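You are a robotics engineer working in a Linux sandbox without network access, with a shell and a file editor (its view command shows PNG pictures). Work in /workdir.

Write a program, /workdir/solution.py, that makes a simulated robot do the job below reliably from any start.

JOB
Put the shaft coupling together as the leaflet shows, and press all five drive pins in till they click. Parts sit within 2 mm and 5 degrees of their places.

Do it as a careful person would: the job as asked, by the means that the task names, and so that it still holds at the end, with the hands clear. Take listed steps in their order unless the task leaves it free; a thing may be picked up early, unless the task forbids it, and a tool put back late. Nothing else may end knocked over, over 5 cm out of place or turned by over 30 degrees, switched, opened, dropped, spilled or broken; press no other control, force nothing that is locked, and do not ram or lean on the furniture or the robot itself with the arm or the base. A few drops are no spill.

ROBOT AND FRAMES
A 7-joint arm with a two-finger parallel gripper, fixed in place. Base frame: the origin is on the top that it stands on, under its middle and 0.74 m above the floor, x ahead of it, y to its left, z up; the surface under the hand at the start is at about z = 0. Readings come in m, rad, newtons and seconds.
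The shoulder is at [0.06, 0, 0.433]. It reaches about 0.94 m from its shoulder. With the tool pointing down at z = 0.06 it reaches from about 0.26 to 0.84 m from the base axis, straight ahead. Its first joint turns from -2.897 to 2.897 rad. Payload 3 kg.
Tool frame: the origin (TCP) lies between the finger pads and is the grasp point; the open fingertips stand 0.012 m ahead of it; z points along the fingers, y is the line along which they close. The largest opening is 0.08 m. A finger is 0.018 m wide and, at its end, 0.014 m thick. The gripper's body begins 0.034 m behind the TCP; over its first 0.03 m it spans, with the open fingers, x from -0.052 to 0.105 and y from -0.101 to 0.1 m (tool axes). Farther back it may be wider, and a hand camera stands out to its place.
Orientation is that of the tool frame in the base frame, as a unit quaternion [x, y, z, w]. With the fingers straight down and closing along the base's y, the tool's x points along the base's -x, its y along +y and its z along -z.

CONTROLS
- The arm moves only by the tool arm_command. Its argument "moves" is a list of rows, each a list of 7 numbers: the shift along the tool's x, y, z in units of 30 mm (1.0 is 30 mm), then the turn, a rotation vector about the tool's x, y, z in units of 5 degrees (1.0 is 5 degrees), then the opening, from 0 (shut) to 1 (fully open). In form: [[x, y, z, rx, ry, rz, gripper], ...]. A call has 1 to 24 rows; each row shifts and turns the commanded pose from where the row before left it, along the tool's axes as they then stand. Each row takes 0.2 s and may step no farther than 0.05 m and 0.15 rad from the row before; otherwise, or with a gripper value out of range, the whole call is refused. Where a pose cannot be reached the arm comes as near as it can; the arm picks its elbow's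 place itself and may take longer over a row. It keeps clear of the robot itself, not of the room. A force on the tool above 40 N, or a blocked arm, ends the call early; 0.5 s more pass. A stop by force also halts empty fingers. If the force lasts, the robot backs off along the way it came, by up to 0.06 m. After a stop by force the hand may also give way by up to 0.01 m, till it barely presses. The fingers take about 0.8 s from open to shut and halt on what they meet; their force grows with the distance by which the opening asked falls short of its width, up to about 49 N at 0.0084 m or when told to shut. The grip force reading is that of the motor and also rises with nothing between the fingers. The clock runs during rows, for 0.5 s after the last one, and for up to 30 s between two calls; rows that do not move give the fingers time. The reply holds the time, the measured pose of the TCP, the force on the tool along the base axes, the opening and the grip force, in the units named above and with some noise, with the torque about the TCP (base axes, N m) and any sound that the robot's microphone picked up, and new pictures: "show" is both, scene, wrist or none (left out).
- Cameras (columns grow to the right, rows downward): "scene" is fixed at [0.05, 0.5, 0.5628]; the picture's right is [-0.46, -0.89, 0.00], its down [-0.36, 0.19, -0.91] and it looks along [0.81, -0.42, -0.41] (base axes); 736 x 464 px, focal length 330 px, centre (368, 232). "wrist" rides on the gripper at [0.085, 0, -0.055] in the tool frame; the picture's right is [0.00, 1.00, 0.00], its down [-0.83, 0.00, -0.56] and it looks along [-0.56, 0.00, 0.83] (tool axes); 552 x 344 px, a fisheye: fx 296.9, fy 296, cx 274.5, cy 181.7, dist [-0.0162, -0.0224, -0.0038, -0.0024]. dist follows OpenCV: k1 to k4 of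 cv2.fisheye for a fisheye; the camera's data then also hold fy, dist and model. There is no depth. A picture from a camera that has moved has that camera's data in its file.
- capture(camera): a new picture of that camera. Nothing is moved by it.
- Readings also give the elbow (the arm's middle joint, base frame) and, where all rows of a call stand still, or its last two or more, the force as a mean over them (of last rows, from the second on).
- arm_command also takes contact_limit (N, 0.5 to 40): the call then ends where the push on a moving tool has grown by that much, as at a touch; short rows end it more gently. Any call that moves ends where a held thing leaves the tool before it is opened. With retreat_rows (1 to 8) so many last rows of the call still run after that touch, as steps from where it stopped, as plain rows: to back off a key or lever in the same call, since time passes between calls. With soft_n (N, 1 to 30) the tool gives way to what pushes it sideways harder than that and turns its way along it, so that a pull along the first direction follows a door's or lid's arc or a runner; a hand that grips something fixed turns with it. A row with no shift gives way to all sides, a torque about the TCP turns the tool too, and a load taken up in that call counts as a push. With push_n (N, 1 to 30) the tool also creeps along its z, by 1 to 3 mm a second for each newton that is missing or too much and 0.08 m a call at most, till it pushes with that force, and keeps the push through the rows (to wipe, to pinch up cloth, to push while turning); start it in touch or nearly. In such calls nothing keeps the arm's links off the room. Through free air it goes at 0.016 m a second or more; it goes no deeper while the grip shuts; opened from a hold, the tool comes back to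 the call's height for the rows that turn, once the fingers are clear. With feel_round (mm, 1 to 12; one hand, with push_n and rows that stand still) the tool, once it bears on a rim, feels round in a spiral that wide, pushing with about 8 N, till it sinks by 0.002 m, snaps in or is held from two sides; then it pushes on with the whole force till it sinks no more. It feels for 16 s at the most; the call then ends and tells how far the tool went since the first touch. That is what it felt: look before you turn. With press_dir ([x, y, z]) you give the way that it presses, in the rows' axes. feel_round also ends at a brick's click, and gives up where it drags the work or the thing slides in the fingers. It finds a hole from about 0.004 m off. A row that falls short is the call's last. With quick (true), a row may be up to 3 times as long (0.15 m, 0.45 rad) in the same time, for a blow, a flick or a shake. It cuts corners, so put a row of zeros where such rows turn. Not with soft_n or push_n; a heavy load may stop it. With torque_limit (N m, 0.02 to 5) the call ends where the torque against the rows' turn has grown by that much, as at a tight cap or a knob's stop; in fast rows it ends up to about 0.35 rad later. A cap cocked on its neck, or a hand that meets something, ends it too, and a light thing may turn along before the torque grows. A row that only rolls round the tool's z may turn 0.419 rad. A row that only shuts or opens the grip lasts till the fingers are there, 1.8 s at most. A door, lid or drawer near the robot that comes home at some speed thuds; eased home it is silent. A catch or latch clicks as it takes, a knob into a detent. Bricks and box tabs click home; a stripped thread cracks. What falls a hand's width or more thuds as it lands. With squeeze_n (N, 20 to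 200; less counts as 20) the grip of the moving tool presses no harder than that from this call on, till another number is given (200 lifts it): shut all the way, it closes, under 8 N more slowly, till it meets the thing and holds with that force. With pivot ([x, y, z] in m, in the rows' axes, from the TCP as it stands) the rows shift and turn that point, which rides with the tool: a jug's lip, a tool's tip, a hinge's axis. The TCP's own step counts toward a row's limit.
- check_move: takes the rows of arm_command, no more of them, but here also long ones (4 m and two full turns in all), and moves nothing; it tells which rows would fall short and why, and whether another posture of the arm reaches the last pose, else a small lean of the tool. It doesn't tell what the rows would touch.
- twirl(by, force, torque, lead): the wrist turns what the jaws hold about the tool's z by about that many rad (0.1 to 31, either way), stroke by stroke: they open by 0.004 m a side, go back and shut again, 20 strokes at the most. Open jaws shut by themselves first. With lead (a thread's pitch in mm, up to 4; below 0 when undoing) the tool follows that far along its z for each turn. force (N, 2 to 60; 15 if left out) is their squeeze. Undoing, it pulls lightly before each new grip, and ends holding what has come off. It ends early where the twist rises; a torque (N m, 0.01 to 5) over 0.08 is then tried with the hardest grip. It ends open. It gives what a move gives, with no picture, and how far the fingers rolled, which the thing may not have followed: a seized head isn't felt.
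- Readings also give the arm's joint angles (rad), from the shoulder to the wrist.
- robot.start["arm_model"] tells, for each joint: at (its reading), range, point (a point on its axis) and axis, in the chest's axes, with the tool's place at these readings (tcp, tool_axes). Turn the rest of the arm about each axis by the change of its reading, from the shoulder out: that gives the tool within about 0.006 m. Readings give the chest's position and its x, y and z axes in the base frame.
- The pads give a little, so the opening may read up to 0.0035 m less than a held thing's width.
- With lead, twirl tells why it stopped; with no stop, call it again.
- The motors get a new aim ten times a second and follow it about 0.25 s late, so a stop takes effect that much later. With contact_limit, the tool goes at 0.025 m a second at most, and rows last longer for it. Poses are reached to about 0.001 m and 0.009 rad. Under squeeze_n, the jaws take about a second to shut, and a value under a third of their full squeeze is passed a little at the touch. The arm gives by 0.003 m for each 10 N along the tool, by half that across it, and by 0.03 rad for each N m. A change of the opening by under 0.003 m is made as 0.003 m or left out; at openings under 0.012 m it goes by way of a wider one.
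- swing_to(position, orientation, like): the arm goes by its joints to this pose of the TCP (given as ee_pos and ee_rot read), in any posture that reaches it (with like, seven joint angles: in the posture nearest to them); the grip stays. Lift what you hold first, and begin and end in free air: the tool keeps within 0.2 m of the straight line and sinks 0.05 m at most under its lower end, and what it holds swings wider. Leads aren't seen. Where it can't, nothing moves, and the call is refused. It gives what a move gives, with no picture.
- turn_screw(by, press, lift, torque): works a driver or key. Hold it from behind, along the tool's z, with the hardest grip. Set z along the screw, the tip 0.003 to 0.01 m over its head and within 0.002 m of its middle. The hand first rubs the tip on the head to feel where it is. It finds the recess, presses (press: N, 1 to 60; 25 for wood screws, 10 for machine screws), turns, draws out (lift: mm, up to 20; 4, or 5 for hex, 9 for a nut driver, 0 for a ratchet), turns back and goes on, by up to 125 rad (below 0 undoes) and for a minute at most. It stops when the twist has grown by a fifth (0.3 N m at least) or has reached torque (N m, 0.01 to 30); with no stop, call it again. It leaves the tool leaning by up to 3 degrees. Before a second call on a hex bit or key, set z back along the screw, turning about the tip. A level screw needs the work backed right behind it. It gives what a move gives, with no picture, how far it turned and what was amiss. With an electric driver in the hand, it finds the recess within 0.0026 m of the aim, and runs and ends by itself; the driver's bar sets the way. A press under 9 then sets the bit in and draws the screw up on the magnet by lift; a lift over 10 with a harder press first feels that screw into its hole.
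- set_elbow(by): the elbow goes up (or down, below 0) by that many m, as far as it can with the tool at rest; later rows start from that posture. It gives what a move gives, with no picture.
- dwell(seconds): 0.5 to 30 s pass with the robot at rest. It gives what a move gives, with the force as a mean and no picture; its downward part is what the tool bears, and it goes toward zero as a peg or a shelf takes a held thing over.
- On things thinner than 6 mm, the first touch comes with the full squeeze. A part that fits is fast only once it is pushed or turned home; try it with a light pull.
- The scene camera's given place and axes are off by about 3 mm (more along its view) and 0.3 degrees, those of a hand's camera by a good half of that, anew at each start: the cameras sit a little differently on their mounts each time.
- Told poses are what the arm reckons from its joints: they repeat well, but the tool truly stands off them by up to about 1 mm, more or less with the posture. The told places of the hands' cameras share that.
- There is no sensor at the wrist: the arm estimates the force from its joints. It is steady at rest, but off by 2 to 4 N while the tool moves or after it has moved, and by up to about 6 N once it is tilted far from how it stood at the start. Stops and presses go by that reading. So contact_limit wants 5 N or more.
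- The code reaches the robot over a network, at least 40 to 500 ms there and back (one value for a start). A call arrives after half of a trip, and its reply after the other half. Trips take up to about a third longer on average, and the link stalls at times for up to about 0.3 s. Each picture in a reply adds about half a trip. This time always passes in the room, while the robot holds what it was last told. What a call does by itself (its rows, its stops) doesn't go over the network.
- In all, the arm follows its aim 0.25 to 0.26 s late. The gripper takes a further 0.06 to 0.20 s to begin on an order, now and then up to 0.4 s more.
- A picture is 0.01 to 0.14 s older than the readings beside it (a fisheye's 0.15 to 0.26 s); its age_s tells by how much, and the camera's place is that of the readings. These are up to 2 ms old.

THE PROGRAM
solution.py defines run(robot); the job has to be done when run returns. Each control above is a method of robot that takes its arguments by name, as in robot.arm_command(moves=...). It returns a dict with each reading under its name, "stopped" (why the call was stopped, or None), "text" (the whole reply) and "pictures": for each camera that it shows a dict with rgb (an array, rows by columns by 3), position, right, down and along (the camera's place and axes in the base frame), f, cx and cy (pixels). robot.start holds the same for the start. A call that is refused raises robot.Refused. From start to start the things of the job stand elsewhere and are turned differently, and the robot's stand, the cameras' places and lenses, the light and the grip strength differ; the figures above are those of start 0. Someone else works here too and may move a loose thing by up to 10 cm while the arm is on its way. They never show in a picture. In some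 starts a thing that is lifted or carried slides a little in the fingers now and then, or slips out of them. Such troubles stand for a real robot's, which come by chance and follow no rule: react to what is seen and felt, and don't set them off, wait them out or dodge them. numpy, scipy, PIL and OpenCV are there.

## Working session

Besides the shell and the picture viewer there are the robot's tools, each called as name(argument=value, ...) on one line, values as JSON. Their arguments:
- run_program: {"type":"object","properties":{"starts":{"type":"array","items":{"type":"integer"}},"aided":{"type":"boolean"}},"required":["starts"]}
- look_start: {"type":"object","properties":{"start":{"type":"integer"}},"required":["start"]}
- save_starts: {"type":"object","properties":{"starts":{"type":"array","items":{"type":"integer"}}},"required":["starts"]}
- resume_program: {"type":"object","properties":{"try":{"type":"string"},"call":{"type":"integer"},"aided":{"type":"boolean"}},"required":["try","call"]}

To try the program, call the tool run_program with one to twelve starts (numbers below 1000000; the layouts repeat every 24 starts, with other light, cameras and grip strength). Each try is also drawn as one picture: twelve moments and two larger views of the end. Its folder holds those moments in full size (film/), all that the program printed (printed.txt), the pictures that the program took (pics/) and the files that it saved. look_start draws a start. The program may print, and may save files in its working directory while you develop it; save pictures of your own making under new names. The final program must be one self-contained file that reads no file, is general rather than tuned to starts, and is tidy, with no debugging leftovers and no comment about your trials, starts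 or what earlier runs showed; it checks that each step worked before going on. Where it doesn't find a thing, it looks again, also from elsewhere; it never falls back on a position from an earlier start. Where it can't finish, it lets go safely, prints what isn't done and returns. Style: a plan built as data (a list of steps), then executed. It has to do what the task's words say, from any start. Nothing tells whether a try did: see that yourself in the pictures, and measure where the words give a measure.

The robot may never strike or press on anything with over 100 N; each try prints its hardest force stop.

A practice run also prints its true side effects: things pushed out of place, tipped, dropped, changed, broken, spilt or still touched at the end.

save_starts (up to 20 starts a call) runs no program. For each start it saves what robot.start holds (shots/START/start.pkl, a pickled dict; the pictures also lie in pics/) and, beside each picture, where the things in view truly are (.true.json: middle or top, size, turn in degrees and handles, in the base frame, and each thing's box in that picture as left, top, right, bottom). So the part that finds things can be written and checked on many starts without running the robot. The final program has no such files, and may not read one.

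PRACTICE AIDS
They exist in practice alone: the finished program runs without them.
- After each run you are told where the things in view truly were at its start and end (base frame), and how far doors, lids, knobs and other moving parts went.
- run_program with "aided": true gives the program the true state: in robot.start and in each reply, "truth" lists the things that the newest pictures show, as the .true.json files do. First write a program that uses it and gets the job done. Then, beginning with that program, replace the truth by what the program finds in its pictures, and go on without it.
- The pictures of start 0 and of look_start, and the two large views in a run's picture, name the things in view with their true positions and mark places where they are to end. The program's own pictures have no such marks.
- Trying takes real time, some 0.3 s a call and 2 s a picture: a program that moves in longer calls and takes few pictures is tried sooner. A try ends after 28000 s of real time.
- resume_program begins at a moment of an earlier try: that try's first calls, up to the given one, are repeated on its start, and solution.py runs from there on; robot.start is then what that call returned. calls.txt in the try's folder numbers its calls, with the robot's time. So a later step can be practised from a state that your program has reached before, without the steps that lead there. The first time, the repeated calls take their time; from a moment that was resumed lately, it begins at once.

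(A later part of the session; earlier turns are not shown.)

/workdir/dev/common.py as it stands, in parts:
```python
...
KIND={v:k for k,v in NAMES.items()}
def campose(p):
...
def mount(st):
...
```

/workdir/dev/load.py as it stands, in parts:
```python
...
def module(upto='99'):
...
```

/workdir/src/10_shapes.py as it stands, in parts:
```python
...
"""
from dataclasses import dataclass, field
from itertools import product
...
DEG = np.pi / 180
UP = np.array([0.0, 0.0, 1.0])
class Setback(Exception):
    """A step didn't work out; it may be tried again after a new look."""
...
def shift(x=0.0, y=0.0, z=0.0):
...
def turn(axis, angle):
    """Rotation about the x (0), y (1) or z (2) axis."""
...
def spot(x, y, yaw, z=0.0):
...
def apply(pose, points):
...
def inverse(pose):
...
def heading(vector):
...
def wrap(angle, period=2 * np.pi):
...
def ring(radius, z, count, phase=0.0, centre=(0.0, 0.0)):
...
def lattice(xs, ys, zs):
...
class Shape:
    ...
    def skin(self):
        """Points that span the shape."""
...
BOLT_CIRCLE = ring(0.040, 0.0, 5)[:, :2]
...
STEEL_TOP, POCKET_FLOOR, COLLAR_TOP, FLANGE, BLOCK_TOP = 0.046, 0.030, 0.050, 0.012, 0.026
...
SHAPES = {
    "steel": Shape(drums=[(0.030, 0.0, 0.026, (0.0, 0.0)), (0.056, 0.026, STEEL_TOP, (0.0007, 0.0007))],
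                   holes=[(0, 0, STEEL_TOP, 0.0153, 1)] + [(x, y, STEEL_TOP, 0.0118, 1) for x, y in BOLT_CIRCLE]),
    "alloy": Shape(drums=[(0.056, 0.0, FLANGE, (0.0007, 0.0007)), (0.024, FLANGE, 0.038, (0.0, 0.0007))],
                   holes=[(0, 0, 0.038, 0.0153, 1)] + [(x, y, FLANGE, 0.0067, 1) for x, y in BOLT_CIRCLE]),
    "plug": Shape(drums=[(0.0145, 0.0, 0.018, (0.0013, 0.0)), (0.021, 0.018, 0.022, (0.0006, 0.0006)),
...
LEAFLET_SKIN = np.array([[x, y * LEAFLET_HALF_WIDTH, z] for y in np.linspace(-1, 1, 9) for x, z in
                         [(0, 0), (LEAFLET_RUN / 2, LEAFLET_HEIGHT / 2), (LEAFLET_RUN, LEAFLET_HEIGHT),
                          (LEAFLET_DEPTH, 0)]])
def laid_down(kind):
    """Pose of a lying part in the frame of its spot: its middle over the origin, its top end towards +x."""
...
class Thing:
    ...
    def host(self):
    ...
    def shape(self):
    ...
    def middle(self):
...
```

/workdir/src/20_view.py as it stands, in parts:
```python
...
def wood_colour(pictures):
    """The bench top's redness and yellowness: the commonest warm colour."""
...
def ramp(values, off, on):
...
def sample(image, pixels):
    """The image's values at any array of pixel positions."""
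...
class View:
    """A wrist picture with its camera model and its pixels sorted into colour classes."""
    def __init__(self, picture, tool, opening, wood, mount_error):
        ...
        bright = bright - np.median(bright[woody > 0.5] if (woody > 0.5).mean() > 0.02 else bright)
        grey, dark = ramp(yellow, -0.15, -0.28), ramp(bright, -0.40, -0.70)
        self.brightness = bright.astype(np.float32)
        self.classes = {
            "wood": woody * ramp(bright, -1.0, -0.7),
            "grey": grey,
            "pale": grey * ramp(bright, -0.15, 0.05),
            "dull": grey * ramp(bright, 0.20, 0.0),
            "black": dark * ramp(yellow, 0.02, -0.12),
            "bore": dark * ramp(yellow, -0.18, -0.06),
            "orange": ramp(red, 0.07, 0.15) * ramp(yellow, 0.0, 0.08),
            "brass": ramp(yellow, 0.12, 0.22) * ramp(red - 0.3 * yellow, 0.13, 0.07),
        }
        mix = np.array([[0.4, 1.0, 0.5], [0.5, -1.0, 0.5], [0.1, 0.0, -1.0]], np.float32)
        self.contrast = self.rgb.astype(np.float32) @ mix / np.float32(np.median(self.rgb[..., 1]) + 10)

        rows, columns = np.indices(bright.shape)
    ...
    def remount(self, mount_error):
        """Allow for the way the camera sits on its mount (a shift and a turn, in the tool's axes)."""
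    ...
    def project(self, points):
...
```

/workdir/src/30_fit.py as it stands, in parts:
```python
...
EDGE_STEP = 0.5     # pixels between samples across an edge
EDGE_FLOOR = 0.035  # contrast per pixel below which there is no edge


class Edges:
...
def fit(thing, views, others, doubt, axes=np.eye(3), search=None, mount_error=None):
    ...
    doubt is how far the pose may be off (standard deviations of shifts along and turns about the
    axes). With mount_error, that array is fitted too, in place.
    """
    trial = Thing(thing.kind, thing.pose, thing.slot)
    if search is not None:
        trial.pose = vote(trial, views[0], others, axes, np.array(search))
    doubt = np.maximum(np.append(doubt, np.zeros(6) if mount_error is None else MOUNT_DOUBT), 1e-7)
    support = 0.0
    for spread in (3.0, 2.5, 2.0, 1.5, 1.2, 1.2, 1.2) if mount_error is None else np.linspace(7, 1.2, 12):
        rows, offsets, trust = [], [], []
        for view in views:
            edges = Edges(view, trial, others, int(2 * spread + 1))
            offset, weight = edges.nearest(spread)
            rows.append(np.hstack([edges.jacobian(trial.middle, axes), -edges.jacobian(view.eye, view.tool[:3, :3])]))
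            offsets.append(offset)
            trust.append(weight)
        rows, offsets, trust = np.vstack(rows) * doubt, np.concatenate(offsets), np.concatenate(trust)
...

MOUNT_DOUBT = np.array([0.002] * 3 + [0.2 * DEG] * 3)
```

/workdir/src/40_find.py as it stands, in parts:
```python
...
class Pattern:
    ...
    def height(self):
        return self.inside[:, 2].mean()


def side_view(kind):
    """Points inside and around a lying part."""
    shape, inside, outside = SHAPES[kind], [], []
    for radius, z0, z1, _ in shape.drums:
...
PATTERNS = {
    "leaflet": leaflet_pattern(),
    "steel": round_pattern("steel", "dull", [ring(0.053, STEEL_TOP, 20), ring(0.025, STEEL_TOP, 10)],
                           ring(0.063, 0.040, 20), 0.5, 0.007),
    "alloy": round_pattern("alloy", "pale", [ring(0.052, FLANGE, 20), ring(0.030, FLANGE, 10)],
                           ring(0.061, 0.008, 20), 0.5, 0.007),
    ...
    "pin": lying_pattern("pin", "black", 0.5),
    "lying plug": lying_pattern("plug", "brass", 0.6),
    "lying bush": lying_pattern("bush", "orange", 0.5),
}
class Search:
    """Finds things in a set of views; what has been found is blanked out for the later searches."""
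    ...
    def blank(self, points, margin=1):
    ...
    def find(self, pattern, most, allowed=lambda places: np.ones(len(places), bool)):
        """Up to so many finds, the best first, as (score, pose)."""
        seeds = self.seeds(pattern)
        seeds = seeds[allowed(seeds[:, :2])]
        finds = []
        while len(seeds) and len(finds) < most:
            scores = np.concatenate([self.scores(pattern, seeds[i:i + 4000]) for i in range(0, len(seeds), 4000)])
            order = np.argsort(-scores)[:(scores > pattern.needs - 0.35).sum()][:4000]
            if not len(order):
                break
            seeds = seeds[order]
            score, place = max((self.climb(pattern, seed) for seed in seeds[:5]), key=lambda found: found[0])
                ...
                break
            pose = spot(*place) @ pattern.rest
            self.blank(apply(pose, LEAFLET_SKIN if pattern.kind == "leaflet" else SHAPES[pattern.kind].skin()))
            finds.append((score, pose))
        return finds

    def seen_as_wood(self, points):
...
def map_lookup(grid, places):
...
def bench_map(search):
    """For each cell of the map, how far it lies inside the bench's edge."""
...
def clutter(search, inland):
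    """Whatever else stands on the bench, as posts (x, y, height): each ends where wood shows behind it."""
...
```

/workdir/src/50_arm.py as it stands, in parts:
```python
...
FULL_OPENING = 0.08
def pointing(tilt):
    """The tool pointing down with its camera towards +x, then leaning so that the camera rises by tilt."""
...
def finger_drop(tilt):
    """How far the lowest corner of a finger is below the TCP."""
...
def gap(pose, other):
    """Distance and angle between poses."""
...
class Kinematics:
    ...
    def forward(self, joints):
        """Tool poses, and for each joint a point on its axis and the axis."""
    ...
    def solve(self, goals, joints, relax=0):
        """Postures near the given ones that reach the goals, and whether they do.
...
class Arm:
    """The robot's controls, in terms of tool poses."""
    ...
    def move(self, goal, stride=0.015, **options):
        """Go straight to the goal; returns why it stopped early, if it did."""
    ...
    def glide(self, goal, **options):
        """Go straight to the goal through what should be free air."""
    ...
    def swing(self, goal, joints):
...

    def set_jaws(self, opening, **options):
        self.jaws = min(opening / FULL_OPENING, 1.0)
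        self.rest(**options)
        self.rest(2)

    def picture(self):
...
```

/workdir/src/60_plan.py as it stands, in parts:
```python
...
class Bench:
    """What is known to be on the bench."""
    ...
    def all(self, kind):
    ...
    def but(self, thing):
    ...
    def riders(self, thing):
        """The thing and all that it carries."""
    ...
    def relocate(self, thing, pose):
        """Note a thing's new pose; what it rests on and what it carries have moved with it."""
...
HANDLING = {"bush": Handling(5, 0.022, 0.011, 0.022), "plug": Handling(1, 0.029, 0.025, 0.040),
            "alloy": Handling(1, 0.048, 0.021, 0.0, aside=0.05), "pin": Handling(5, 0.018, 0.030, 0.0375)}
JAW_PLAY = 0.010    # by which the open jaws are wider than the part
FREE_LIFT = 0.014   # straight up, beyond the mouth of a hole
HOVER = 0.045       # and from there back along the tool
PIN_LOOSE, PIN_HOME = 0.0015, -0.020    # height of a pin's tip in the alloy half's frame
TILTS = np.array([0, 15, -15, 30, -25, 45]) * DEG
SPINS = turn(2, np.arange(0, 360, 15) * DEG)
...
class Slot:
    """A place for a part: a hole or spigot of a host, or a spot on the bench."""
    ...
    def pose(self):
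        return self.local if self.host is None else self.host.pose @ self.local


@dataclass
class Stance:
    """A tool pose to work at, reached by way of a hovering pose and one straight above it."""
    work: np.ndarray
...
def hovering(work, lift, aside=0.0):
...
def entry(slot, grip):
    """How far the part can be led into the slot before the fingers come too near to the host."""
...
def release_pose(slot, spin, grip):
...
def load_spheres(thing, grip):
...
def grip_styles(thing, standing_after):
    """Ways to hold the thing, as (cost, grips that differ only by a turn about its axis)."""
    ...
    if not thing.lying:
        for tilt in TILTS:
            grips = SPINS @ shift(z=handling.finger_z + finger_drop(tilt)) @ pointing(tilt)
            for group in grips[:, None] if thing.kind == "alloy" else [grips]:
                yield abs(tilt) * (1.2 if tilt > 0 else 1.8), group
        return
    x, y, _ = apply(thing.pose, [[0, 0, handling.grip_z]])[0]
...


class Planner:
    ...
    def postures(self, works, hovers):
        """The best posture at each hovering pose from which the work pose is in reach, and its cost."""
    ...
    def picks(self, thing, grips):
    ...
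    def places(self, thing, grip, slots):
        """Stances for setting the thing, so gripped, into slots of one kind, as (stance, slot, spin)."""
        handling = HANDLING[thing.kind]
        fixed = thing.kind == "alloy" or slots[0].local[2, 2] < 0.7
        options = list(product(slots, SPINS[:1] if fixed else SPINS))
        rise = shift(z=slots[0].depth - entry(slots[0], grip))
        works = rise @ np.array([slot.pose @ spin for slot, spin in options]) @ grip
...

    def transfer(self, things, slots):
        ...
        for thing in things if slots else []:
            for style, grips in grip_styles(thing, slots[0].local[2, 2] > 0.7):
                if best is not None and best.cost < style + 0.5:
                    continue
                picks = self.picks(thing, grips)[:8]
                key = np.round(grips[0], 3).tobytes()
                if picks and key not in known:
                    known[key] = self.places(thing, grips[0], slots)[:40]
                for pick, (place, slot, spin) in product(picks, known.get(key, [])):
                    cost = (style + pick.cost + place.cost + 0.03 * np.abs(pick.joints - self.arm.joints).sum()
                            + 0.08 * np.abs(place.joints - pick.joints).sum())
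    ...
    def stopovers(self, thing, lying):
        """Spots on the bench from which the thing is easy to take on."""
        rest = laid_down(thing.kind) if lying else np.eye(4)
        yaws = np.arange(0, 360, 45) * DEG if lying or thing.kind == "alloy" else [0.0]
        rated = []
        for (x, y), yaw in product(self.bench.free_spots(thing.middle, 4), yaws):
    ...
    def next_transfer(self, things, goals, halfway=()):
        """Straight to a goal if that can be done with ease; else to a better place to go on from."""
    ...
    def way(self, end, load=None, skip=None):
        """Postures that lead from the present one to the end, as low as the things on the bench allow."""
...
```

```bash
cd /workdir && python - <<'EOF'
p='/workdir/src/60_plan.py'; s=open(p).read()
s=s.replace('''            grips = SPINS @ shift(z=handling.finger_z + finger_drop(tilt)) @ pointing(tilt)
            for group in grips[:, None] if thing.kind == "alloy" else [grips]:
                yield abs(tilt) * (1.2 if tilt > 0 else 1.8), group
''','''            grip = shift(z=handling.finger_z + finger_drop(tilt)) @ pointing(tilt)
            yield abs(tilt) * (1.2 if tilt > 0 else 1.8), SPINS @ grip
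''')
s=s.replace('''        fixed = thing.kind == "alloy" or slots[0].local[2, 2] < 0.7
        options = list(product(slots, SPINS[:1] if fixed else SPINS))
''','''        options = list(product(slots, SPINS[:1] if slots[0].lying else SPINS))
''')
s=s.replace("grip_styles(thing, slots[0].local[2, 2] > 0.7)","grip_styles(thing, not slots[0].lying)")
s=s.replace('''        return self.local if self.host is None else self.host.pose @ self.local
''','''        return self.local if self.host is None else self.host.pose @ self.local

    @property
    def lying(self):
        return self.local[2, 2] < 0.7
''')
s=s.replace('''                picks = self.picks(thing, grips)[:8]
''','''                picks = self.picks(thing, grips)
''')
s=s.replace('''self.places(thing, grips[0], slots)[:40]
''','''self.places(thing, grips[0], slots)[:48]
''')
s=s.replace('''                    cost = (style + pick.cost''','''                    if thing.kind == "alloy" and slot.host and place.index != pick.index:
                        continue    # keyed: it must arrive turned as the slot is
                    cost = (style + pick.cost''')
s=s.replace('''        yaws = np.arange(0, 360, 45) * DEG if lying or thing.kind == "alloy" else [0.0]
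''','''        yaws = np.arange(0, 360, 45) * DEG if lying else [0.0]
''')
s=s.replace("PIN_LOOSE, PIN_HOME = 0.0015, -0.020 ","PIN_LOOSE, PIN_HOME = 0.0020, -0.0195 ")
open(p,'w').write(s)
p='/workdir/src/50_arm.py'; s=open(p).read()
s=s.replace('''    def set_jaws(self, opening, **options):
        self.jaws = min(opening / FULL_OPENING, 1.0)
        self.rest(**options)
        self.rest(2)
''','''    def set_jaws(self, opening):
        if abs(opening - self.jaws * FULL_OPENING) > 0.001:
            self.jaws = opening / FULL_OPENING
            self.rest(3)
''')
open(p,'w').write(s)
p='/workdir/src/20_view.py'; s=open(p).read()
s=s.replace('''"black": dark * ramp(yellow, 0.02, -0.12),''','''"black": dark * ramp(yellow, 0.02, -0.12) * ramp(red, 0.12, 0.02),''')
open(p,'w').write(s)
p='/workdir/src/10_shapes.py'; s=open(p).read()
s=s.replace("from dataclasses import dataclass, field","from dataclasses import dataclass, field, replace")
open(p,'w').write(s)
p='/workdir/src/40_find.py'; s=open(p).read()
s=s.replace('''        return self.inside[:, 2].mean()
''','''        return self.inside[:, 2].mean()

    def raised(self, level):
        return replace(self, inside=self.inside + level * UP, outside=self.outside + level * UP,
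                       rest=shift(z=level) @ self.rest)
''')
s=s.replace('''            pose = spot(*place) @ pattern.rest
            self.blank(apply(pose, LEAFLET_SKIN if pattern.kind == "leaflet" else SHAPES[pattern.kind].skin()))
            finds.append((score, pose))
''','''            pose = spot(*place) @ pattern.rest
            self.blank(apply(pose, LEAFLET_SKIN if pattern.kind == "leaflet" else SHAPES[pattern.kind].skin()))
            finds.append((score, pose))
            seeds = seeds[np.linalg.norm(seeds[:, :2] - place[:2], axis=1) > 0.011]
''')
open(p,'w').write(s)
p='/workdir/src/30_fit.py'; s=open(p).read()
s=s.replace('''

MOUNT_DOUBT = np.array([0.002] * 3 + [0.2 * DEG] * 3)
''','''

def bolt_circle_turn(thing, views):
    """By how much, within a tenth of a turn, a coupling half's holes are turned from where they are thought."""
    top, total = thing.shape.holes[-1][2], 0j
    for view in views:
        face, circle = (view.project(apply(thing.pose, ring(radius, top, 180))) for radius in (0.054, 0.040))
        plain = np.median(sample(view.contrast, face), 0)
        unlike = np.linalg.norm(sample(view.contrast, circle) - plain, axis=1)
        seen = sample(view.clear, circle)
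        total += (seen * (unlike - np.average(unlike, weights=seen + 1e-6)) * np.exp(5j * np.arange(180) * 2 * DEG)).sum()
    return np.angle(total) / 5


def keyway(thing, views):
    """The turn from a coupling half's x axis to its keyway, a dark notch in the bore; None if in doubt."""
    top, turns = thing.shape.holes[0][2], np.arange(5) * 72 * DEG
    notches = apply(thing.pose @ turn(2, turns), lattice([0.0163, 0.0168, 0.0173], [-0.002, 0, 0.002], [top]))
    shades = np.mean([sample(view.brightness, view.project(notches)).mean(1) for view in views], 0)
    darkest, next_darkest = np.sort(shades)[:2]
    return turns[shades.argmin()] if next_darkest - darkest > 0.2 else None
''')
s=s.replace('''EDGE_FLOOR = 0.035  # contrast per pixel below which there is no edge
''','''EDGE_FLOOR = 0.035  # contrast per pixel below which there is no edge
MOUNT_DOUBT = np.array([0.003] * 3 + [0.2 * DEG] * 3)
''')
s=s.replace("np.linspace(7, 1.2, 12)","np.linspace(4, 1.2, 10)")
open(p,'w').write(s)
EOF
cat > src/70_job.py <<'EOF'


# ---------------------------------------------------------------------------------------------
# The job
# ---------------------------------------------------------------------------------------------

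SURVEY_HEIGHT = 0.33
SURVEY_ROUNDS = [   # azimuth (degrees), reach and lean (degrees); the second round only if something is missing
    [(-40, 0.62, 24), (0, 0.62, 24), (40, 0.62, 24), (80, 0.62, 24), (90, 0.32, 34), (30, 0.32, 34), (-30, 0.32, 34)],
    [(-85, 0.40, 24), (-70, 0.66, 10), (-20, 0.68, 5), (20, 0.68, 5), (60, 0.68, 5), (110, 0.66, 10), (125, 0.42, 24)],
]
PROBES = [  # sideways offsets to try, per look at the hole
    np.vstack([np.zeros((1, 3)), ring(0.0014, 0, 4)]),
    np.vstack([np.zeros((1, 3)), ring(0.0020, 0, 4, 45 * DEG), ring(0.0030, 0, 4)]),
]
TOUCH_N, INSERT_N, PRESS_N = 12, 10, 33
FOUND = 0.4     # least share of a thing's outline that has to show where it is expected


class Job:
    def __init__(self, robot):
        self.arm, self.bench = Arm(robot), Bench()
        self.planner = Planner(self.bench, self.arm)
        self.wood, self.mount_error = None, np.zeros(6)
        self.steel = None
        self.held = self.grip = None
        self.pressed = []
        self.surveys = 0

    # --- Getting about -----------------------------------------------------------------------

    def travel(self, end):
        """Swing to a posture, in stretches short enough to stay on the way that was checked."""
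        load = None if self.held is None else load_spheres(self.held, self.grip)
        for via in self.planner.way(end, load, self.held):
            start = self.arm.joints
            stretches = int(np.abs(via - start)[:6].max() / 1.0) + 1
            for joints in np.linspace(start, via, stretches + 1)[1:]:
                self.arm.swing(self.planner.kinematics.forward(joints[None])[0][0], joints)

    def hover(self, stance):
        self.travel(stance.joints)
        self.require_reached(stance, stance.hover, 0.006)

    def require_reached(self, stance, pose, tolerance):
        distance, angle = gap(self.arm.tool, pose)
        if distance > tolerance or angle > 4 * DEG:
            self.planner.barred.append(stance.work)
            raise Setback(f"the arm stays {distance * 1000:.0f} mm short of a pose")

    def lower(self, pose, heights):
        """Come down on a pose in stages, each of which corrects the sideways error of the one before."""
        for height in heights:
            self.arm.glide(shift(z=height) @ pose, contact_limit=TOUCH_N)

    def withdraw(self, lift):
        start = self.arm.tool
        self.arm.glide(shift(z=lift) @ start, stride=0.008)
        self.arm.glide(hovering(start, lift))

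    # --- Looking -----------------------------------------------------------------------------

    def view(self):
        picture = self.arm.picture()
        if self.held is not None:
            self.held.pose = self.arm.tool @ inverse(self.grip)
        return View(picture, self.arm.tool, self.arm.opening, self.wood, self.mount_error)

    def survey(self):
        """Map the bench from high up, each time from slightly different places."""
        self.arm.set_jaws(FULL_OPENING)
        if not self.surveys:
            self.arm.glide(shift(z=max(SURVEY_HEIGHT + 0.01 - self.arm.tool[2, 3], 0)) @ self.arm.tool)
        swerve, shots = (0, 12, -12)[self.surveys % 3], []
        self.surveys += 1
        for stations in SURVEY_ROUNDS:
            for azimuth, reach, lean in stations:
                tool = (shift(0.06) @ turn(2, (azimuth + swerve) * DEG) @ spot(reach, 0, np.pi, SURVEY_HEIGHT)
                        @ pointing(lean * DEG))[None]
                joints, cost = self.planner.postures(tool, tool)
                if cost[0] < np.inf:
                    self.travel(joints[0])
                    shots.append((self.arm.picture(), self.arm.tool, self.arm.opening))
            self.wood = wood_colour([shot[0] for shot in shots])
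            self.read_map(Search([View(*shot, self.wood, self.mount_error) for shot in shots]))
            if self.steel and all(len(self.bench.all(kind)) >= h.count for kind, h in HANDLING.items()):
                return
        if self.steel is None:
            raise Setback("the steel half isn't in sight")

    def read_map(self, search):
        bench = self.bench
        bench.inland = bench_map(search)
        bench.things = bench.riders(self.steel) if self.steel else []

        def find(pattern, most=1):
            return [pose for _, pose in search.find(pattern, most, lambda at: map_lookup(bench.inland, at) > 0.02)]

        bench.leaflet = next(iter(find(PATTERNS["leaflet"])), None)
        for pose in find(PATTERNS["alloy"].raised(COLLAR_TOP) if bench.all("alloy") else PATTERNS["steel"]):
            if self.steel is None:
                self.steel = Thing("steel", shift(*pose[:2, 3]))
                bench.things.append(self.steel)
            bench.relocate(self.steel, shift(*(pose - self.steel.pose)[:2, 3]) @ self.steel.pose)
        for thing in bench.things:
            search.blank(apply(thing.pose, thing.shape.skin()), 2)
        for name in ("alloy", "block", "plug", "bush", "pin", "lying plug", "lying bush"):
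            kind = PATTERNS[name].kind
            missing = (HANDLING[kind].count if kind in HANDLING else 1) - len(bench.all(kind))
            bench.things += [Thing(kind, pose) for pose in find(PATTERNS[name], missing)] if missing else []
        bench.posts = np.zeros((0, 3))
        posts = clutter(search, bench.inland)
        bench.posts = posts[bench.distance(posts * [1, 1, 0] + 0.03 * UP) > 0.012]

    def look_down_on(self, thing, count):
        """Close views of a thing from as many different sides."""
        self.arm.set_jaws(FULL_OPENING)
        top = shift(*thing.pose[:2, 3], max(rider.pose[2, 3] + rider.shape.length for rider in self.bench.riders(thing)))
        rated = []
        for tilt in np.array([0, 17, 34, -15]) * DEG:
            works = top @ SPINS @ pointing(tilt) @ shift(z=HOVER - 0.085)
            sight = apply(works @ shift(z=-HOVER), np.linspace([0.085, 0, -0.055], [0.02, 0, 0.05], 6))
            stances = self.planner.stances(works[self.bench.distance(sight).min(1) > 0.02], 0.0, FULL_OPENING)
            rated += [(stance.cost + 2 * abs(tilt), stance) for stance in stances]
        if not rated:
            raise Setback(f"no way to look at the {thing.kind} half")
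        views = []

        def rating(option):
            apart = min((gap(option[1].hover, view.tool)[1] for view in views), default=0.0)
            return option[0] - 2 * min(apart, 1.9) + 0.03 * np.abs(option[1].joints - self.arm.joints).sum()

        for _ in range(count):
            self.hover(min(rated, key=rating)[1])
            views.append(self.view())
        return views

    def fit_level(self, thing, views, reach, twist):
        """The pose of a thing that rests as before, but may be shifted by reach and turned by twist."""
        twist *= thing.lying or thing.kind in ("steel", "alloy")
        pose, support = fit(thing, views, self.bench.but(thing), [reach / 2, reach / 2, 0.0005, 0, 0, twist / 2],
                            search=[reach, reach, 0, 0, 0, twist])
        if support < FOUND:
            raise Setback(f"the {thing.kind} isn't where it was")
        return pose

    def fit_half(self, half, views):
        """Measure a coupling half whose turn isn't known."""
        self.bench.relocate(half, half.pose @ turn(2, bolt_circle_turn(half, views)))
        self.bench.relocate(half, self.fit_level(half, views, 0.012, 8 * DEG))

    def turn_to_keyway(self, half, views):
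        angle = keyway(half, views)
        if angle is None:
            raise Setback(f"the keyway of the {half.kind} half doesn't show clearly")
        half.pose = half.pose @ turn(2, angle)

    def study_steel(self):
        """Measure the steel half from three sides, which also tells how the camera sits on its mount."""
        steel = self.steel
        views = self.look_down_on(steel, 3)
        self.fit_half(steel, views[:1])
        seen_at = np.concatenate([self.fit_level(steel, [view], 0.012, 3 * DEG)[:2, 3] for view in views])
        rows = np.vstack([np.hstack([np.eye(2), -view.tool[:2, :2]]) for view in views])
        x, y, *error = np.linalg.solve(rows.T @ rows + np.diag([0, 0, 0.05, 0.05]), rows.T @ seen_at)
        steel.pose = spot(x, y, steel.yaw)
        self.mount_error[:2] += error
        for view in views:
            view.remount(self.mount_error)
        steel.pose, support = fit(steel, views, self.bench.but(steel), [0.005, 0.005, 0, 0, 0, 2 * DEG],
                                  mount_error=self.mount_error)
        if support < FOUND:
            self.mount_error[:] = 0
            raise Setback("the pictures of the steel half don't agree")
        self.turn_to_keyway(steel, views)

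    def locate(self, thing, view):
        """Measure a thing that is about to be picked up."""
        if thing.slot is not None:
            thing.pose = self.fit_seated(thing, view)
            return
        search = Search([view])
        for other in self.bench.but(thing):
            search.blank(apply(other.pose, other.shape.skin()))
        lying = thing.lying and thing.kind != "pin"
        level = max(thing.pose[2, 3] - thing.lying * thing.shape.lying_z, 0.0)
        pattern = PATTERNS["lying " * int(lying) + thing.kind].raised(level if level > 0.008 else 0.0)
        finds = search.find(pattern, 2, lambda at: np.linalg.norm(at - thing.middle[:2], axis=1) < 0.12)
        if not finds:
            raise Setback(f"the {thing.kind} isn't where it was")
        pose = min((pose for _, pose in finds), key=lambda pose: gap(pose, thing.pose)[0])
        thing.pose = pose if thing.lying else spot(*pose[:2, 3], thing.yaw, pose[2, 3])
        thing.pose = self.fit_level(thing, [view], 0.006, 8 * DEG)

    def fit_seated(self, thing, view):
        """The pose of a thing that should be in its slot, where it may lean or stand proud."""
        lean = {"pin": 4, "alloy": 1}.get(thing.kind, 2) * DEG
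        twist = 3 * DEG * (thing.kind == "alloy")
        pose, support = fit(thing, [view], self.bench.but(thing), [0.001, 0.001, 0.003, lean, lean, twist],
                            search=[0.002, 0.002, 0.008, 0, 0, twist])
        if support < FOUND:
            raise Setback(f"the {thing.kind} doesn't show in its place")
        return pose

    def measure_grip(self, view):
        """Allow for how the held part really sits between the pads, in case it has slid."""
        thing, axes = self.held, view.tool[:3, :3]
        twist = 2 * DEG * (thing.kind == "alloy")
        steady = fit(thing, [view], [], [0.0007, 0.0004, 0.001, 0, 0.7 * DEG, twist], axes)
        slid = fit(thing, [view], [], [0.004, 0.0004, 0.004, 0, 5 * DEG, twist], axes,
                   search=[0.008, 0, 0.008, 0, 15 * DEG, twist])
        thing.pose, support = slid if slid[1] > steady[1] + 0.08 else steady
        if support < FOUND:
            raise Setback(f"the {thing.kind} doesn't show between the fingers")
        self.grip = inverse(thing.pose) @ view.tool

    # --- Handling ----------------------------------------------------------------------------

    def require_held(self):
        width = HANDLING[self.held.kind].width
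        if not width - 0.004 < self.arm.opening < width + 0.002:
            raise Setback(f"the {self.held.kind} isn't between the fingers")

    def pick(self, transfer):
        """Pick the thing up; False if it turns out to be elsewhere, which calls for a new plan."""
        thing = transfer.thing
        self.arm.set_jaws(HANDLING[thing.kind].width + JAW_PLAY)
        self.hover(transfer.pick)
        self.locate(thing, self.view())
        work = thing.pose @ transfer.grip
        distance, angle = gap(work, transfer.pick.work)
        if distance > 0.005 or angle > 8 * DEG:
            return False
        self.arm.glide(shift(z=max(transfer.pick.lift, 0.02)) @ work, contact_limit=TOUCH_N)
        self.lower(work, (0.005, 0.0))
        self.require_reached(transfer.pick, work, 0.003)
        self.arm.set_jaws(0.0)
        miss = inverse(work) @ self.arm.tool
        self.held, self.grip = thing, transfer.grip @ shift(miss[0, 3], 0, miss[2, 3])
        thing.slot, thing.done = None, False
        self.require_held()
        self.withdraw(transfer.pick.lift)
        return True

    def insert(self, work, way_in, offsets):
        """Lead the held part into its slot, trying beside the aim if it lands on the rim."""
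        self.lower(work, [way_in + 0.011])
        sideways = turn(2, heading(work[:3, 1]))
        for offset in apply(sideways, offsets):
            aim = shift(*offset) @ work
            self.arm.glide(shift(z=way_in + 0.006) @ aim, stride=0.005)
            self.lower(aim, [way_in + 0.0025])
            self.arm.move(aim, stride=0.0015, contact_limit=INSERT_N)
            self.require_held()
            if self.arm.tool[2, 3] - aim[2, 3] < 0.0025:
                return True
            self.arm.glide(shift(z=0.004) @ self.arm.tool, stride=0.004)
        self.arm.glide(shift(z=way_in + FREE_LIFT) @ work)
        return False

    def place(self, stance, slot, spin):
        thing, aside = self.held, HANDLING[self.held.kind].aside * bool(slot.host)
        self.hover(stance)
        for look, offsets in enumerate(PROBES):
            if aside or look:
                self.arm.glide(hovering(stance.work, stance.lift, aside))
            view = self.view()
            self.require_held()
            self.measure_grip(view)
            if slot.host is not None:
                self.bench.relocate(slot.host, self.fit_level(slot.host, [view], 0.007, 4 * DEG))
            if self.insert(release_pose(slot, spin, self.grip), entry(slot, self.grip), offsets):
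                break
        else:
            raise Setback(f"the {thing.kind} doesn't go in")
        self.arm.set_jaws(HANDLING[thing.kind].width + JAW_PLAY)
        thing.pose, thing.slot, self.held = slot.pose @ spin, slot if slot.host else None, None
        self.withdraw(stance.lift)

    def push_down(self, thing, seat, overshoots, limit):
        """Push a thing into its seat with the shut fingertips; returns how proud it stays and what was heard."""
        self.arm.set_jaws(0.0)
        top, lift = shift(*seat[:3, 3] + thing.shape.length * UP), thing.pose[2, 3] - seat[2, 3] + 0.008
        rated = [(stance.cost + 3 * abs(tilt), stance) for tilt in np.array([0, 12, -12, 25]) * DEG
                 for stance in self.planner.stances(
                     top @ SPINS @ pointing(tilt) @ shift(0.009 * np.sign(tilt), 0, -0.012), lift, 0.0, thing)]
        if not rated:
            raise Setback(f"no way to reach the top of the {thing.kind}")
        stance = min(rated, key=lambda pair: pair[0] + 0.05 * np.abs(pair[1].joints - self.arm.joints).sum())[1]
        self.hover(stance)
        self.bench.relocate(thing.host, self.fit_level(thing.host, [self.view()], 0.004, 3 * DEG))
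        self.lower(stance.work, (lift, lift - 0.004))
        goal, clicked = stance.work, False
        for overshoot in overshoots:
            stopped = self.arm.move(shift(z=-overshoot) @ goal, stride=0.002, contact_limit=limit)
            goal, clicked = self.arm.tool, clicked or "snap" in self.arm.reading["text"]
            if stopped or clicked:
                break
        proud = goal[2, 3] - stance.work[2, 3]
        self.withdraw(lift)
        return proud, clicked

    # --- Steps -------------------------------------------------------------------------------

    def open_slots(self, kind):
        if kind == "bush":
            slots = [Slot(shift(x, y, POCKET_FLOOR), self.steel, hole, STEEL_TOP - POCKET_FLOOR)
                     for hole, (x, y) in enumerate(BOLT_CIRCLE)]
        elif kind == "pin":
            slots = [Slot(shift(x, y, PIN_LOOSE), self.bench.all("alloy")[0], hole, FLANGE - PIN_LOOSE)
                     for hole, (x, y) in enumerate(BOLT_CIRCLE)]
        else:
            slots = [Slot(shift(z=STEEL_TOP - SPIGOT if kind == "plug" else COLLAR_TOP), self.steel, 0, SPIGOT)]
        taken = [thing.slot.hole for thing in self.bench.all(kind) if thing.done]
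        return [slot for slot in slots if slot.hole not in taken]

    def hardest_first(self, slots):
        """Pin holes in the order of filling: those that a leaning hand reaches well stay free the longest."""
        pin = Thing("pin", laid_down("pin"))
        rated = self.planner.places(pin, next(grip_styles(pin, True))[1][0], slots)
        return sorted(slots, key=lambda slot: -min((s.cost for s, at, _ in rated if at is slot), default=np.inf))

    def seat(self, kind, count):
        """Bring parts of this kind into their places until so many are there."""
        for _ in range(8):
            waiting = [thing for thing in self.bench.all(kind) if not thing.done]
            if len(self.bench.all(kind)) - len(waiting) >= count:
                return
            if not waiting:
                raise Setback(f"no {kind} in sight")
            goals, halfway = self.open_slots(kind), []
            if kind == "pin":
                waiting = [pin for pin in waiting if pin.slot] or waiting
                goal, *halfway = self.hardest_first(goals)
                goals = [goal]
            if kind == "alloy" and waiting[0].slot is None:
                views = self.look_down_on(waiting[0], 1)
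                self.fit_half(waiting[0], views)
                self.turn_to_keyway(waiting[0], views)
            transfer = self.planner.next_transfer(waiting, goals, halfway)
            if self.pick(transfer):
                self.place(transfer.place, transfer.slot, transfer.spin)
                if transfer.slot in goals:
                    self.check_seat(transfer.thing)
        raise Setback(f"the {kind} doesn't get to its place")

    def check_seat(self, thing):
        pose = self.fit_seated(thing, self.view())
        distance, angle = gap(pose, thing.pose)
        twist = abs(wrap(heading(pose[:3, 0]) - thing.yaw))
        if thing.kind == "alloy":
            thing.done = distance < 0.002 and twist < 1.2 * DEG
            thing.pose = pose if not thing.done else spot(*pose[:2, 3], heading(pose[:3, 0]), thing.pose[2, 3])
        else:
            thing.done = True

    def press(self, count):
        """Press pins home until so many have clicked."""
        while len(self.pressed) < count:
            self.seat("pin", len(self.pressed) + 1)
            pin = next(pin for pin in self.bench.all("pin") if pin.done and pin not in self.pressed)
            home = shift(z=PIN_HOME - PIN_LOOSE) @ pin.slot.pose
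            proud, clicked = self.push_down(pin, home, (0.003, 0.002, 0.002, 0.002, 0.002), PRESS_N)
            if not clicked or proud > 0.002:
                raise Setback("the pin doesn't click home")
            pin.pose = shift(z=PIN_HOME - PIN_LOOSE) @ pin.slot.pose
            self.pressed.append(pin)

    def move_clear(self):
        self.look_down_on(self.steel, 1)

    # --- When a step fails -------------------------------------------------------------------

    def let_go(self):
        """Set down whatever is held on a free spot, and get the hand off the work."""
        if self.held is not None:
            try:
                self.require_held()
            except Setback:
                self.arm.set_jaws(HANDLING[self.held.kind].width + JAW_PLAY)
                self.held = None
        self.arm.move(shift(z=0.03) @ self.arm.tool, stride=0.008)
        if self.held is not None:
            thing = self.held
            thing.pose = self.arm.tool @ inverse(self.grip)
            rated = []
            for lying in (False, True):
                if thing.kind != ("alloy" if lying else "pin"):
                    slots = self.planner.stopovers(thing, lying)
                    rated += self.planner.places(thing, self.grip, slots)[:1] if slots else []
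            if not rated:
                raise Setback(f"no place to set the {thing.kind} down")
            self.place(*min(rated, key=lambda option: option[0].cost))

    def recover(self):
        self.let_go()
        self.survey()
        top = (self.bench.all("alloy") and self.bench.all("alloy")[0].slot and self.bench.all("alloy")[0]) or self.steel
        self.fit_half(top, self.look_down_on(top, 1))


@dataclass
class Step:
    words: str
    action: callable
    arguments: tuple = ()


PLAN = [
    Step("map the bench", Job.survey),
    Step("measure the steel half and its keyway", Job.study_steel),
    *[Step(f"put bush {n} into a pocket", Job.seat, ("bush", n)) for n in range(1, 6)],
    Step("put the plug into the bore", Job.seat, ("plug", 1)),
    Step("put the alloy half on, keyway over keyway", Job.seat, ("alloy", 1)),
    *[step for n in range(1, 6) for step in (Step(f"set pin {n} into its hole", Job.seat, ("pin", n)),
                                             Step(f"press pin {n} till it clicks", Job.press, (n,)))],
    Step("move clear", Job.move_clear),
]
ATTEMPTS = 5


def run(robot):
    job = Job(robot)
    for index, step in enumerate(PLAN):
        for attempt in range(ATTEMPTS):
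            try:
                if attempt:
                    job.recover()
                step.action(job, *step.arguments)
                break
            except Setback as setback:
                print(f"{step.words}: {setback}")
        else:
            print("Not done: " + "; ".join(step.words for step in PLAN[index:]))
            return
    print("The coupling is assembled and all five pins have clicked.")
EOF
sed -i 's/^STEEL_TOP, POCKET_FLOOR, COLLAR_TOP, FLANGE, BLOCK_TOP = .*/STEEL_TOP, POCKET_FLOOR, COLLAR_TOP, SPIGOT, FLANGE, BLOCK_TOP = 0.046, 0.030, 0.050, 0.018, 0.012, 0.026/' src/10_shapes.py
cat > dev/debug.py <<'EOF'


# ===== development tracing (not part of the final program) =====
import pickle as _pk, time as _time, traceback as _tb
np.set_printoptions(precision=2, suppress=True, linewidth=200)
_LOG = []; _JOB = []; _NV = [0]
_KIND = {'steel': 'steel', 'alloy': 'alloy', 'centr': 'plug', 'buffe': 'bush', 'drive': 'pin', 'pin b': 'block'}
_OUT = open('trace.txt', 'w')
def _say(*a):
    print(f"[{_JOB[0].arm.reading['time']:.0f}]", *a, file=_OUT, flush=True)
def _tilt(T): return np.degrees(np.arcsin(np.clip(T[2, 0], -1, 1)))
_fit0 = fit
def fit(thing, views, others, doubt, axes=np.eye(3), search=None, mount_error=None):
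    pose, sup = _fit0(thing, views, others, doubt, axes, search, mount_error)
    t = Thing(thing.kind, pose); tr = ''
    c = [x for x in getattr(views[-1], 'truth', None) or [] if _KIND.get(x['name'][:5]) == thing.kind]
    if c:
        x = min(c, key=lambda x: np.linalg.norm(t.middle - x['centre'])); tr = f"TRUE-ERR {(t.middle - x['centre']) * 1000}"
        if thing.kind in ('steel', 'alloy'): tr += f" yaw {wrap(t.yaw - x['yaw'] * DEG) / DEG:.1f}"
    import sys; who = sys._getframe(1).f_code.co_name
    rv = Rotation.from_matrix(pose[:3, :3] @ thing.pose[:3, :3].T).as_rotvec() @ axes / DEG
    _say(f"  {who} {thing.kind} v{views[-1].number} sup {sup:.2f} d {(t.middle - thing.middle) @ axes * 1000} r {rv}", tr, '' if mount_error is None else f'mount {mount_error[:3] * 1000} {mount_error[3:] / DEG}')
    _LOG.append(('fit', who, thing.kind, thing.pose.copy(), [v.number for v in views], [(o.kind, o.pose.copy(), o is thing.host) for o in others], list(doubt), axes, search, pose.copy(), sup))
    return pose, sup
_pic0 = Arm.picture
def _picture(self):
    p = _pic0(self); _NV[0] += 1; p['number'] = _NV[0]; p['truth'] = self.reading.get('truth')
    q = dict(p); q['rgb'] = cv2.imencode('.png', p['rgb'])[1]
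    _LOG.append(('pic', _NV[0], q, self.tool, self.opening, _JOB[0].wood, _JOB[0].mount_error.copy())); return p
Arm.picture = _picture
_view0 = View.__init__
def _view(self, picture, *a):
    _view0(self, picture, *a); self.number = picture['number']; self.truth = picture['truth']
View.__init__ = _view
_call0 = Arm.call
def _call(self, control, **k):
    r = _call0(self, control, **k); rd = self.reading
    odd = [l for l in rd['text'].split('\n') if 'heard' in l or 'reach' in l or 'short' in l]
    if r or odd: _say('   ', control, 'STOP' if r else '', r or '', odd, 'F', rd['ft_force'], 'at', np.array(rd['ee_pos']) * 1000)
    if control == 'swing_to' and np.abs(self.joints - k['like']).max() > 0.15: _say('    swing posture', np.array(k['like']), '->', self.joints)
    return r
Arm.call = _call
def _wrap(cls, name, before=None, after=None):
    f = getattr(cls, name)
    def g(self, *a, **k):
        if before: before(self, *a, **k)
        t0 = _time.process_time()
        try: r = f(self, *a, **k)
        except Setback as e:
            if not getattr(e, 'told', 0): _say('!! SETBACK in', name, e); e.told = 1
            raise
        if after: after(self, r, _time.process_time() - t0, *a, **k)
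        return r
    setattr(cls, name, g)
_init0 = Job.__init__
def _init(self, robot): _init0(self, robot); _JOB[:] = [self]; _LOG.append(('start', {k: v for k, v in robot.start.items() if k != 'pictures'}))
Job.__init__ = _init
def _mapped(s, r, dt, *a):
    _say(f'map {dt:.0f}s', ' '.join(f'{t.kind}{"L" * int(t.lying)}({t.middle[0]:.3f},{t.middle[1]:.3f})' for t in s.bench.things if not t.slot), 'posts', len(s.bench.posts), 'leaflet', s.bench.leaflet is not None)
    _LOG.append(('map', [(t.kind, t.pose.copy()) for t in s.bench.things], s.bench.leaflet, s.bench.posts, s.bench.inland.astype(np.float16)))
_wrap(Job, 'read_map', after=_mapped)
_wrap(Planner, 'next_transfer', after=lambda s, t, dt, *a: _say(f'PLAN {t.thing.kind} at {t.thing.middle * 1000} -> {t.slot.host.kind + str(t.slot.hole) if t.slot.host else "bench"} cost {t.cost:.1f} ({t.pick.cost:.1f},{t.place.cost:.1f}) tilts {_tilt(t.pick.work):.0f},{_tilt(t.place.work):.0f} q {t.pick.joints} {t.place.joints} {dt:.1f}s'))
_wrap(Planner, 'way', after=lambda s, w, dt, *a: len(w) > 1 and _say('   vias', len(w) - 1, f'{dt:.1f}s'))
_wrap(Job, 'insert', after=lambda s, r, dt, work, way_in, o: _say('  insert', r, f'way {way_in * 1000:.1f} off', (s.arm.tool - work)[:3, 3] * 1000, 'F', s.arm.reading['ft_force']))
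_wrap(Job, 'pick', after=lambda s, r, dt, t: _say('  pick', r, s.arm.opening))
_wrap(Job, 'push_down', after=lambda s, r, dt, *a: _say('  push', f'{r[0] * 1000:.1f}', r[1]))
for _n in ('seat', 'press', 'survey', 'study_steel', 'recover', 'move_clear'): _wrap(Job, _n)
_run0 = run
def run(robot):
    try: _run0(robot)
    except Exception: _say(_tb.format_exc()); print(_tb.format_exc()[-600:])
    finally:
        _say('END cpu', round(_time.process_time())); _pk.dump(_LOG, open('log.pkl', 'wb'))
EOF
cat > build.sh <<'EOF'
#!/bin/sh
# ./build.sh [dev]  -> solution.py (dev: with tracing to trace.txt / log.pkl in the try's folder)
cd /workdir && cat src/*.py > solution.py && if [ "$1" = dev ]; then cat dev/debug.py >> solution.py; fi && python -m py_compile solution.py && rm -rf __pycache__
EOF
chmod +x build.sh && ./build.sh dev
cat > dev/t_plan.py <<'EOF'
from common import *
m=module('70'); globals().update(m.__dict__)
class R:
    class Refused(Exception): pass
def tilt(T): return np.degrees(np.arcsin(T[2,0]))
for s in map(int,sys.argv[1:]):
    L=pickle.load(open(f'runs/008_start{s}/log.pkl','rb')); r=R(); r.start=L[0][1]; M=mount(r.start); P=[x['pictures']['wrist'] for n,x in L[1:]]
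    j=Job(r); j.wood=wood_colour(P); t0=time.time()
    j.read_map(Search([View(p,campose(p)@inverse(M),0.08,j.wood,np.zeros(6)) for p in P]))
    T=[t for n,x in L for t in x['truth']]
    err=[min([np.linalg.norm(t.middle[:2]-x['centre'][:2]) for x in T if KIND.get(x['name'][:5])==t.kind]+[1])*1000 for t in j.bench.things]
    print(s,f'{time.time()-t0:.0f}s',' '.join(f'{t.kind[0]}{e:.0f}' for t,e in zip(j.bench.things,err)),'posts',len(j.bench.posts),'steel',j.steel.middle)
    for k in('steel','alloy'):
        t=j.bench.all(k)[0]; t.pose=t.pose@turn(2,[x for x in T if x['name'][:5]==k][0]['yaw']*DEG)
    out=''; t0=time.time()
    for kind,n in [('bush',5),('plug',1),('alloy',1),('pin',5)]:
        for it in range(20):
            w=[t for t in j.bench.all(kind) if not t.done]
            if not w: break
            goals,half=j.open_slots(kind),[]
            if kind=='pin':
                w=[p for p in w if p.slot] or w; g,*half=j.hardest_first(goals); goals=[g]
            try: t=j.planner.next_transfer(w,goals,half)
            except Setback as e: out+=f' {kind} FAIL{[x.middle for x in w]}'; break
            try:
                j.arm.reading=dict(j.arm.reading,opening=.03); a=len(j.planner.way(t.pick.joints)); j.arm.reading['joint angles']=t.pick.joints
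                b=len(j.planner.way(t.place.joints,load_spheres(t.thing,t.grip),t.thing)); j.arm.reading['joint angles']=t.place.joints
            except Setback: a=b=9
            out+=f' {kind[0]}{"" if t.slot in goals else ">H" if t.slot.host else ">B"}:{t.cost:.1f}/{tilt(t.pick.work):.0f}'+('' if a+b==2 else f'v{a-1}{b-1}')
            t.thing.pose=t.slot.pose@t.spin; t.thing.slot=t.slot if t.slot.host else None; t.thing.done=t.slot in goals
            if kind=='pin' and t.thing.done: t.thing.pose=shift(z=PIN_HOME-PIN_LOOSE)@t.thing.pose
    print('   ',out,f'{time.time()-t0:.0f}s',flush=True)
EOF
export OMP_NUM_THREADS=1; (python dev/t_plan.py 24 25 26 27 28 29 > /tmp/a.txt 2>&1 & python dev/t_plan.py 30 31 32 33 34 35 > /tmp/b.txt 2>&1; wait); cat /tmp/a.txt /tmp/b.txt
```

```text
24 13s s2 a1 b3 p1 b2 b3 b2 b2 b2 p0 p2 p4 p4 p3 posts 23 steel [0.75 0.28 0.02]
     b:1.0/0 b:0.9/0 b:1.1/0 b:1.7/-15 b:1.9/15 p:2.2/30v11 a:1.6/30 p>H:2.0/45v01 p:0.1/-0 pin FAIL[array([0.76, 0.05, 0.01]), array([ 0.48, -0.23,  0.01]), array([ 0.5 , -0.07,  0.01]), array([ 0.54, -0.16,  0.01])] 37s
25 10s s3 a3 b3 p4 b3 b3 b3 b3 b2 p3 p2 p3 p3 p4 posts 33 steel [0.62 0.29 0.02]
     b:1.0/0 b:1.0/0 b:1.0/0 b:1.4/0 b:2.4/45v01 p:1.5/15 a:4.3/45v01 p>H:1.0/45v10 p:0.1/-0 p>B:0.7/-0 p>H:1.2/45v10 p:0.1/-0 p>B:3.8/15 p>H:1.7/45 p:0.3/-0 pin FAIL[array([ 0.49, -0.22,  0.01]), array([ 0.4 , -0.28,  0.01])] 51s
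26 10s s5 a1 b2 p2 b3 b3 b4 b3 b1 p2 p3 p4 p2 p2 posts 30 steel [0.59 0.1  0.02]
     b:1.0/0 b:0.9/0 b:0.9/0 b:1.0/0 b:1.4/0 p:1.0/15 a:1.7/45v01 p:2.1/45v12 p:3.5/45v11 p:1.7/45v20 p>B:0.9/0 p:0.7/45v11 p>B:1.8/30v11 p:0.6/45 30s
27 9s s4 a1 b3 p2 b1 b1 b4 b11 b1 p2 p1 p2 p2 p4 posts 16 steel [0.35 0.47 0.02]
     b:1.0/0 b:1.0/0 b:1.1/0 b:2.4/15 b:2.5/30v01 p:0.9/15 a:1.6/30 p:5.5/35v01 p:4.1/35v10 p>B:0.9/-0v11 p:1.7/45v01 p>B:1.6/15 p:1.1/45v02 pin FAIL[array([0.48, 0.06, 0.01])] 38s
28 10s s2 a4 b4 p3 b3 b3 b3 b3 b4 p3 p3 p4 p4 p3 posts 21 steel [0.41 0.37 0.02]
     b:1.0/0 b:0.9/0 b:1.1/0 b:1.1/0 b:1.3/0 p:0.9/15v01 a:2.8/45v01 p:3.2/45v11 p:3.1/45v11 p>B:1.4/45v10 p:2.1/45v11 p>B:1.5/0v88 p:2.2/45v22 pin FAIL[array([0.37, 0.04, 0.01])] 46s
29 10s s3 a3 b3 p4 b5 b4 b5 b5 b3 p3 p2 p4 p2 p3 posts 14 steel [0.31 0.4  0.02]
     b:1.0/0 b:1.0/0 b:1.0/0 b:1.1/0 b:1.8/15 p:0.9/0 a:1.2/0v01 p:3.5/45v01 p>B:1.1/30 p:2.5/45 pin FAIL[array([0.45, 0.36, 0.01]), array([0.34, 0.19, 0.01]), array([0.43, 0.06, 0.01])] 37s
30 13s s4 a3 b3 p3 b2 b4 b4 b5 b8 p2 p2 p3 p3 p2 posts 29 steel [0.68 0.17 0.02]
     b:1.0/0 b:1.3/0 b:1.3/0v01 b:2.0/15 b:3.3/30v01 p:0.9/15 a:1.2/30v01 p>H:1.2/35v10 p:0.1/0 p>H:1.8/45v10 p:0.2/0 p>H:1.6/45v10 p:0.2/0 p>B:0.7/-0v10 p:1.3/45v11 p>B:1.6/15v10 p:1.0/45v01 45s
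31 10s s1 a1 b2 p2 b1 b3 b3 b3 b5 p1 p2 p1 p2 p1 posts 21 steel [0.47 0.25 0.02]
     b:1.0/0 b:1.0/0 b:1.0/0 b:1.7/15 b:1.8/15 p:0.8/15 a:1.9/45 p:3.4/35 p:4.1/45v22 p:4.1/35v21 p>B:2.5/-15v10 p:1.5/45 pin FAIL[array([ 0.48, -0.06,  0.01])] 36s
32 9s s3 a3 b4 p3 b5 b4 b4 b3 b5 p3 p3 p3 p4 p2 posts 15 steel [0.2  0.47 0.02]
     b:0.9/0 b:1.0/0 b:1.0/0 b:1.2/0 b:1.8/15 p:0.9/15 a:2.1/45 p:3.8/35v11 p:4.9/35v11 p>B:1.4/-15v10 p:1.8/45v01 pin FAIL[array([0.5 , 0.26, 0.01]), array([0.21, 0.35, 0.01])] 33s
33 9s s2 a2 b2 p2 b0 b1 b0 b3 b1 p1 p1 p1 p1 p2 posts 6 steel [0.47 0.27 0.02]
     b:1.3/15 b:1.8/0 b:1.9/30 b:2.1/30 b:2.5/45v01 p:0.9/0 a:1.7/30v01 p:5.4/35v01 p>B:3.0/-15 p:2.1/45v10 p>B:3.6/45 p:1.9/45v11 pin FAIL[array([0.63, 0.38, 0.01]), array([0.62, 0.31, 0.01])] 56s
34 12s s3 a1 b4 p1 b4 b1 b2 b2 b13 p1 p2 p0 p1 p3 posts 16 steel [0.25 0.38 0.02]
     b:1.0/0 b:1.0/0 b:1.1/0 b:1.8/15 b:1.8/15 p:0.9/15 a:2.2/45v01 p:3.7/35 p>B:2.5/15v10 p:2.6/45v02 p>B:3.9/30v12 p:1.7/45v10 pin FAIL[array([0.46, 0.33, 0.01]), array([0.43, 0.08, 0.01])] 50s
35 10s s0 a1 b1 p2 b1 b2 b1 b1 b1 p2 p1 p2 p3 p2 posts 25 steel [0.18 0.43 0.02]
     b:1.0/0 b:1.0/0 b:1.0/0 b:1.1/0 b:1.2/0 p:0.9/15 a:1.6/45v01 p:5.2/35v01 p>B:1.2/-15v10 p:2.4/45v11 p>B:1.2/-15v88 p:1.5/45v22 pin FAIL[array([0.14, 0.27, 0.01]), array([ 0.35, -0.08,  0.01])] 49s
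```

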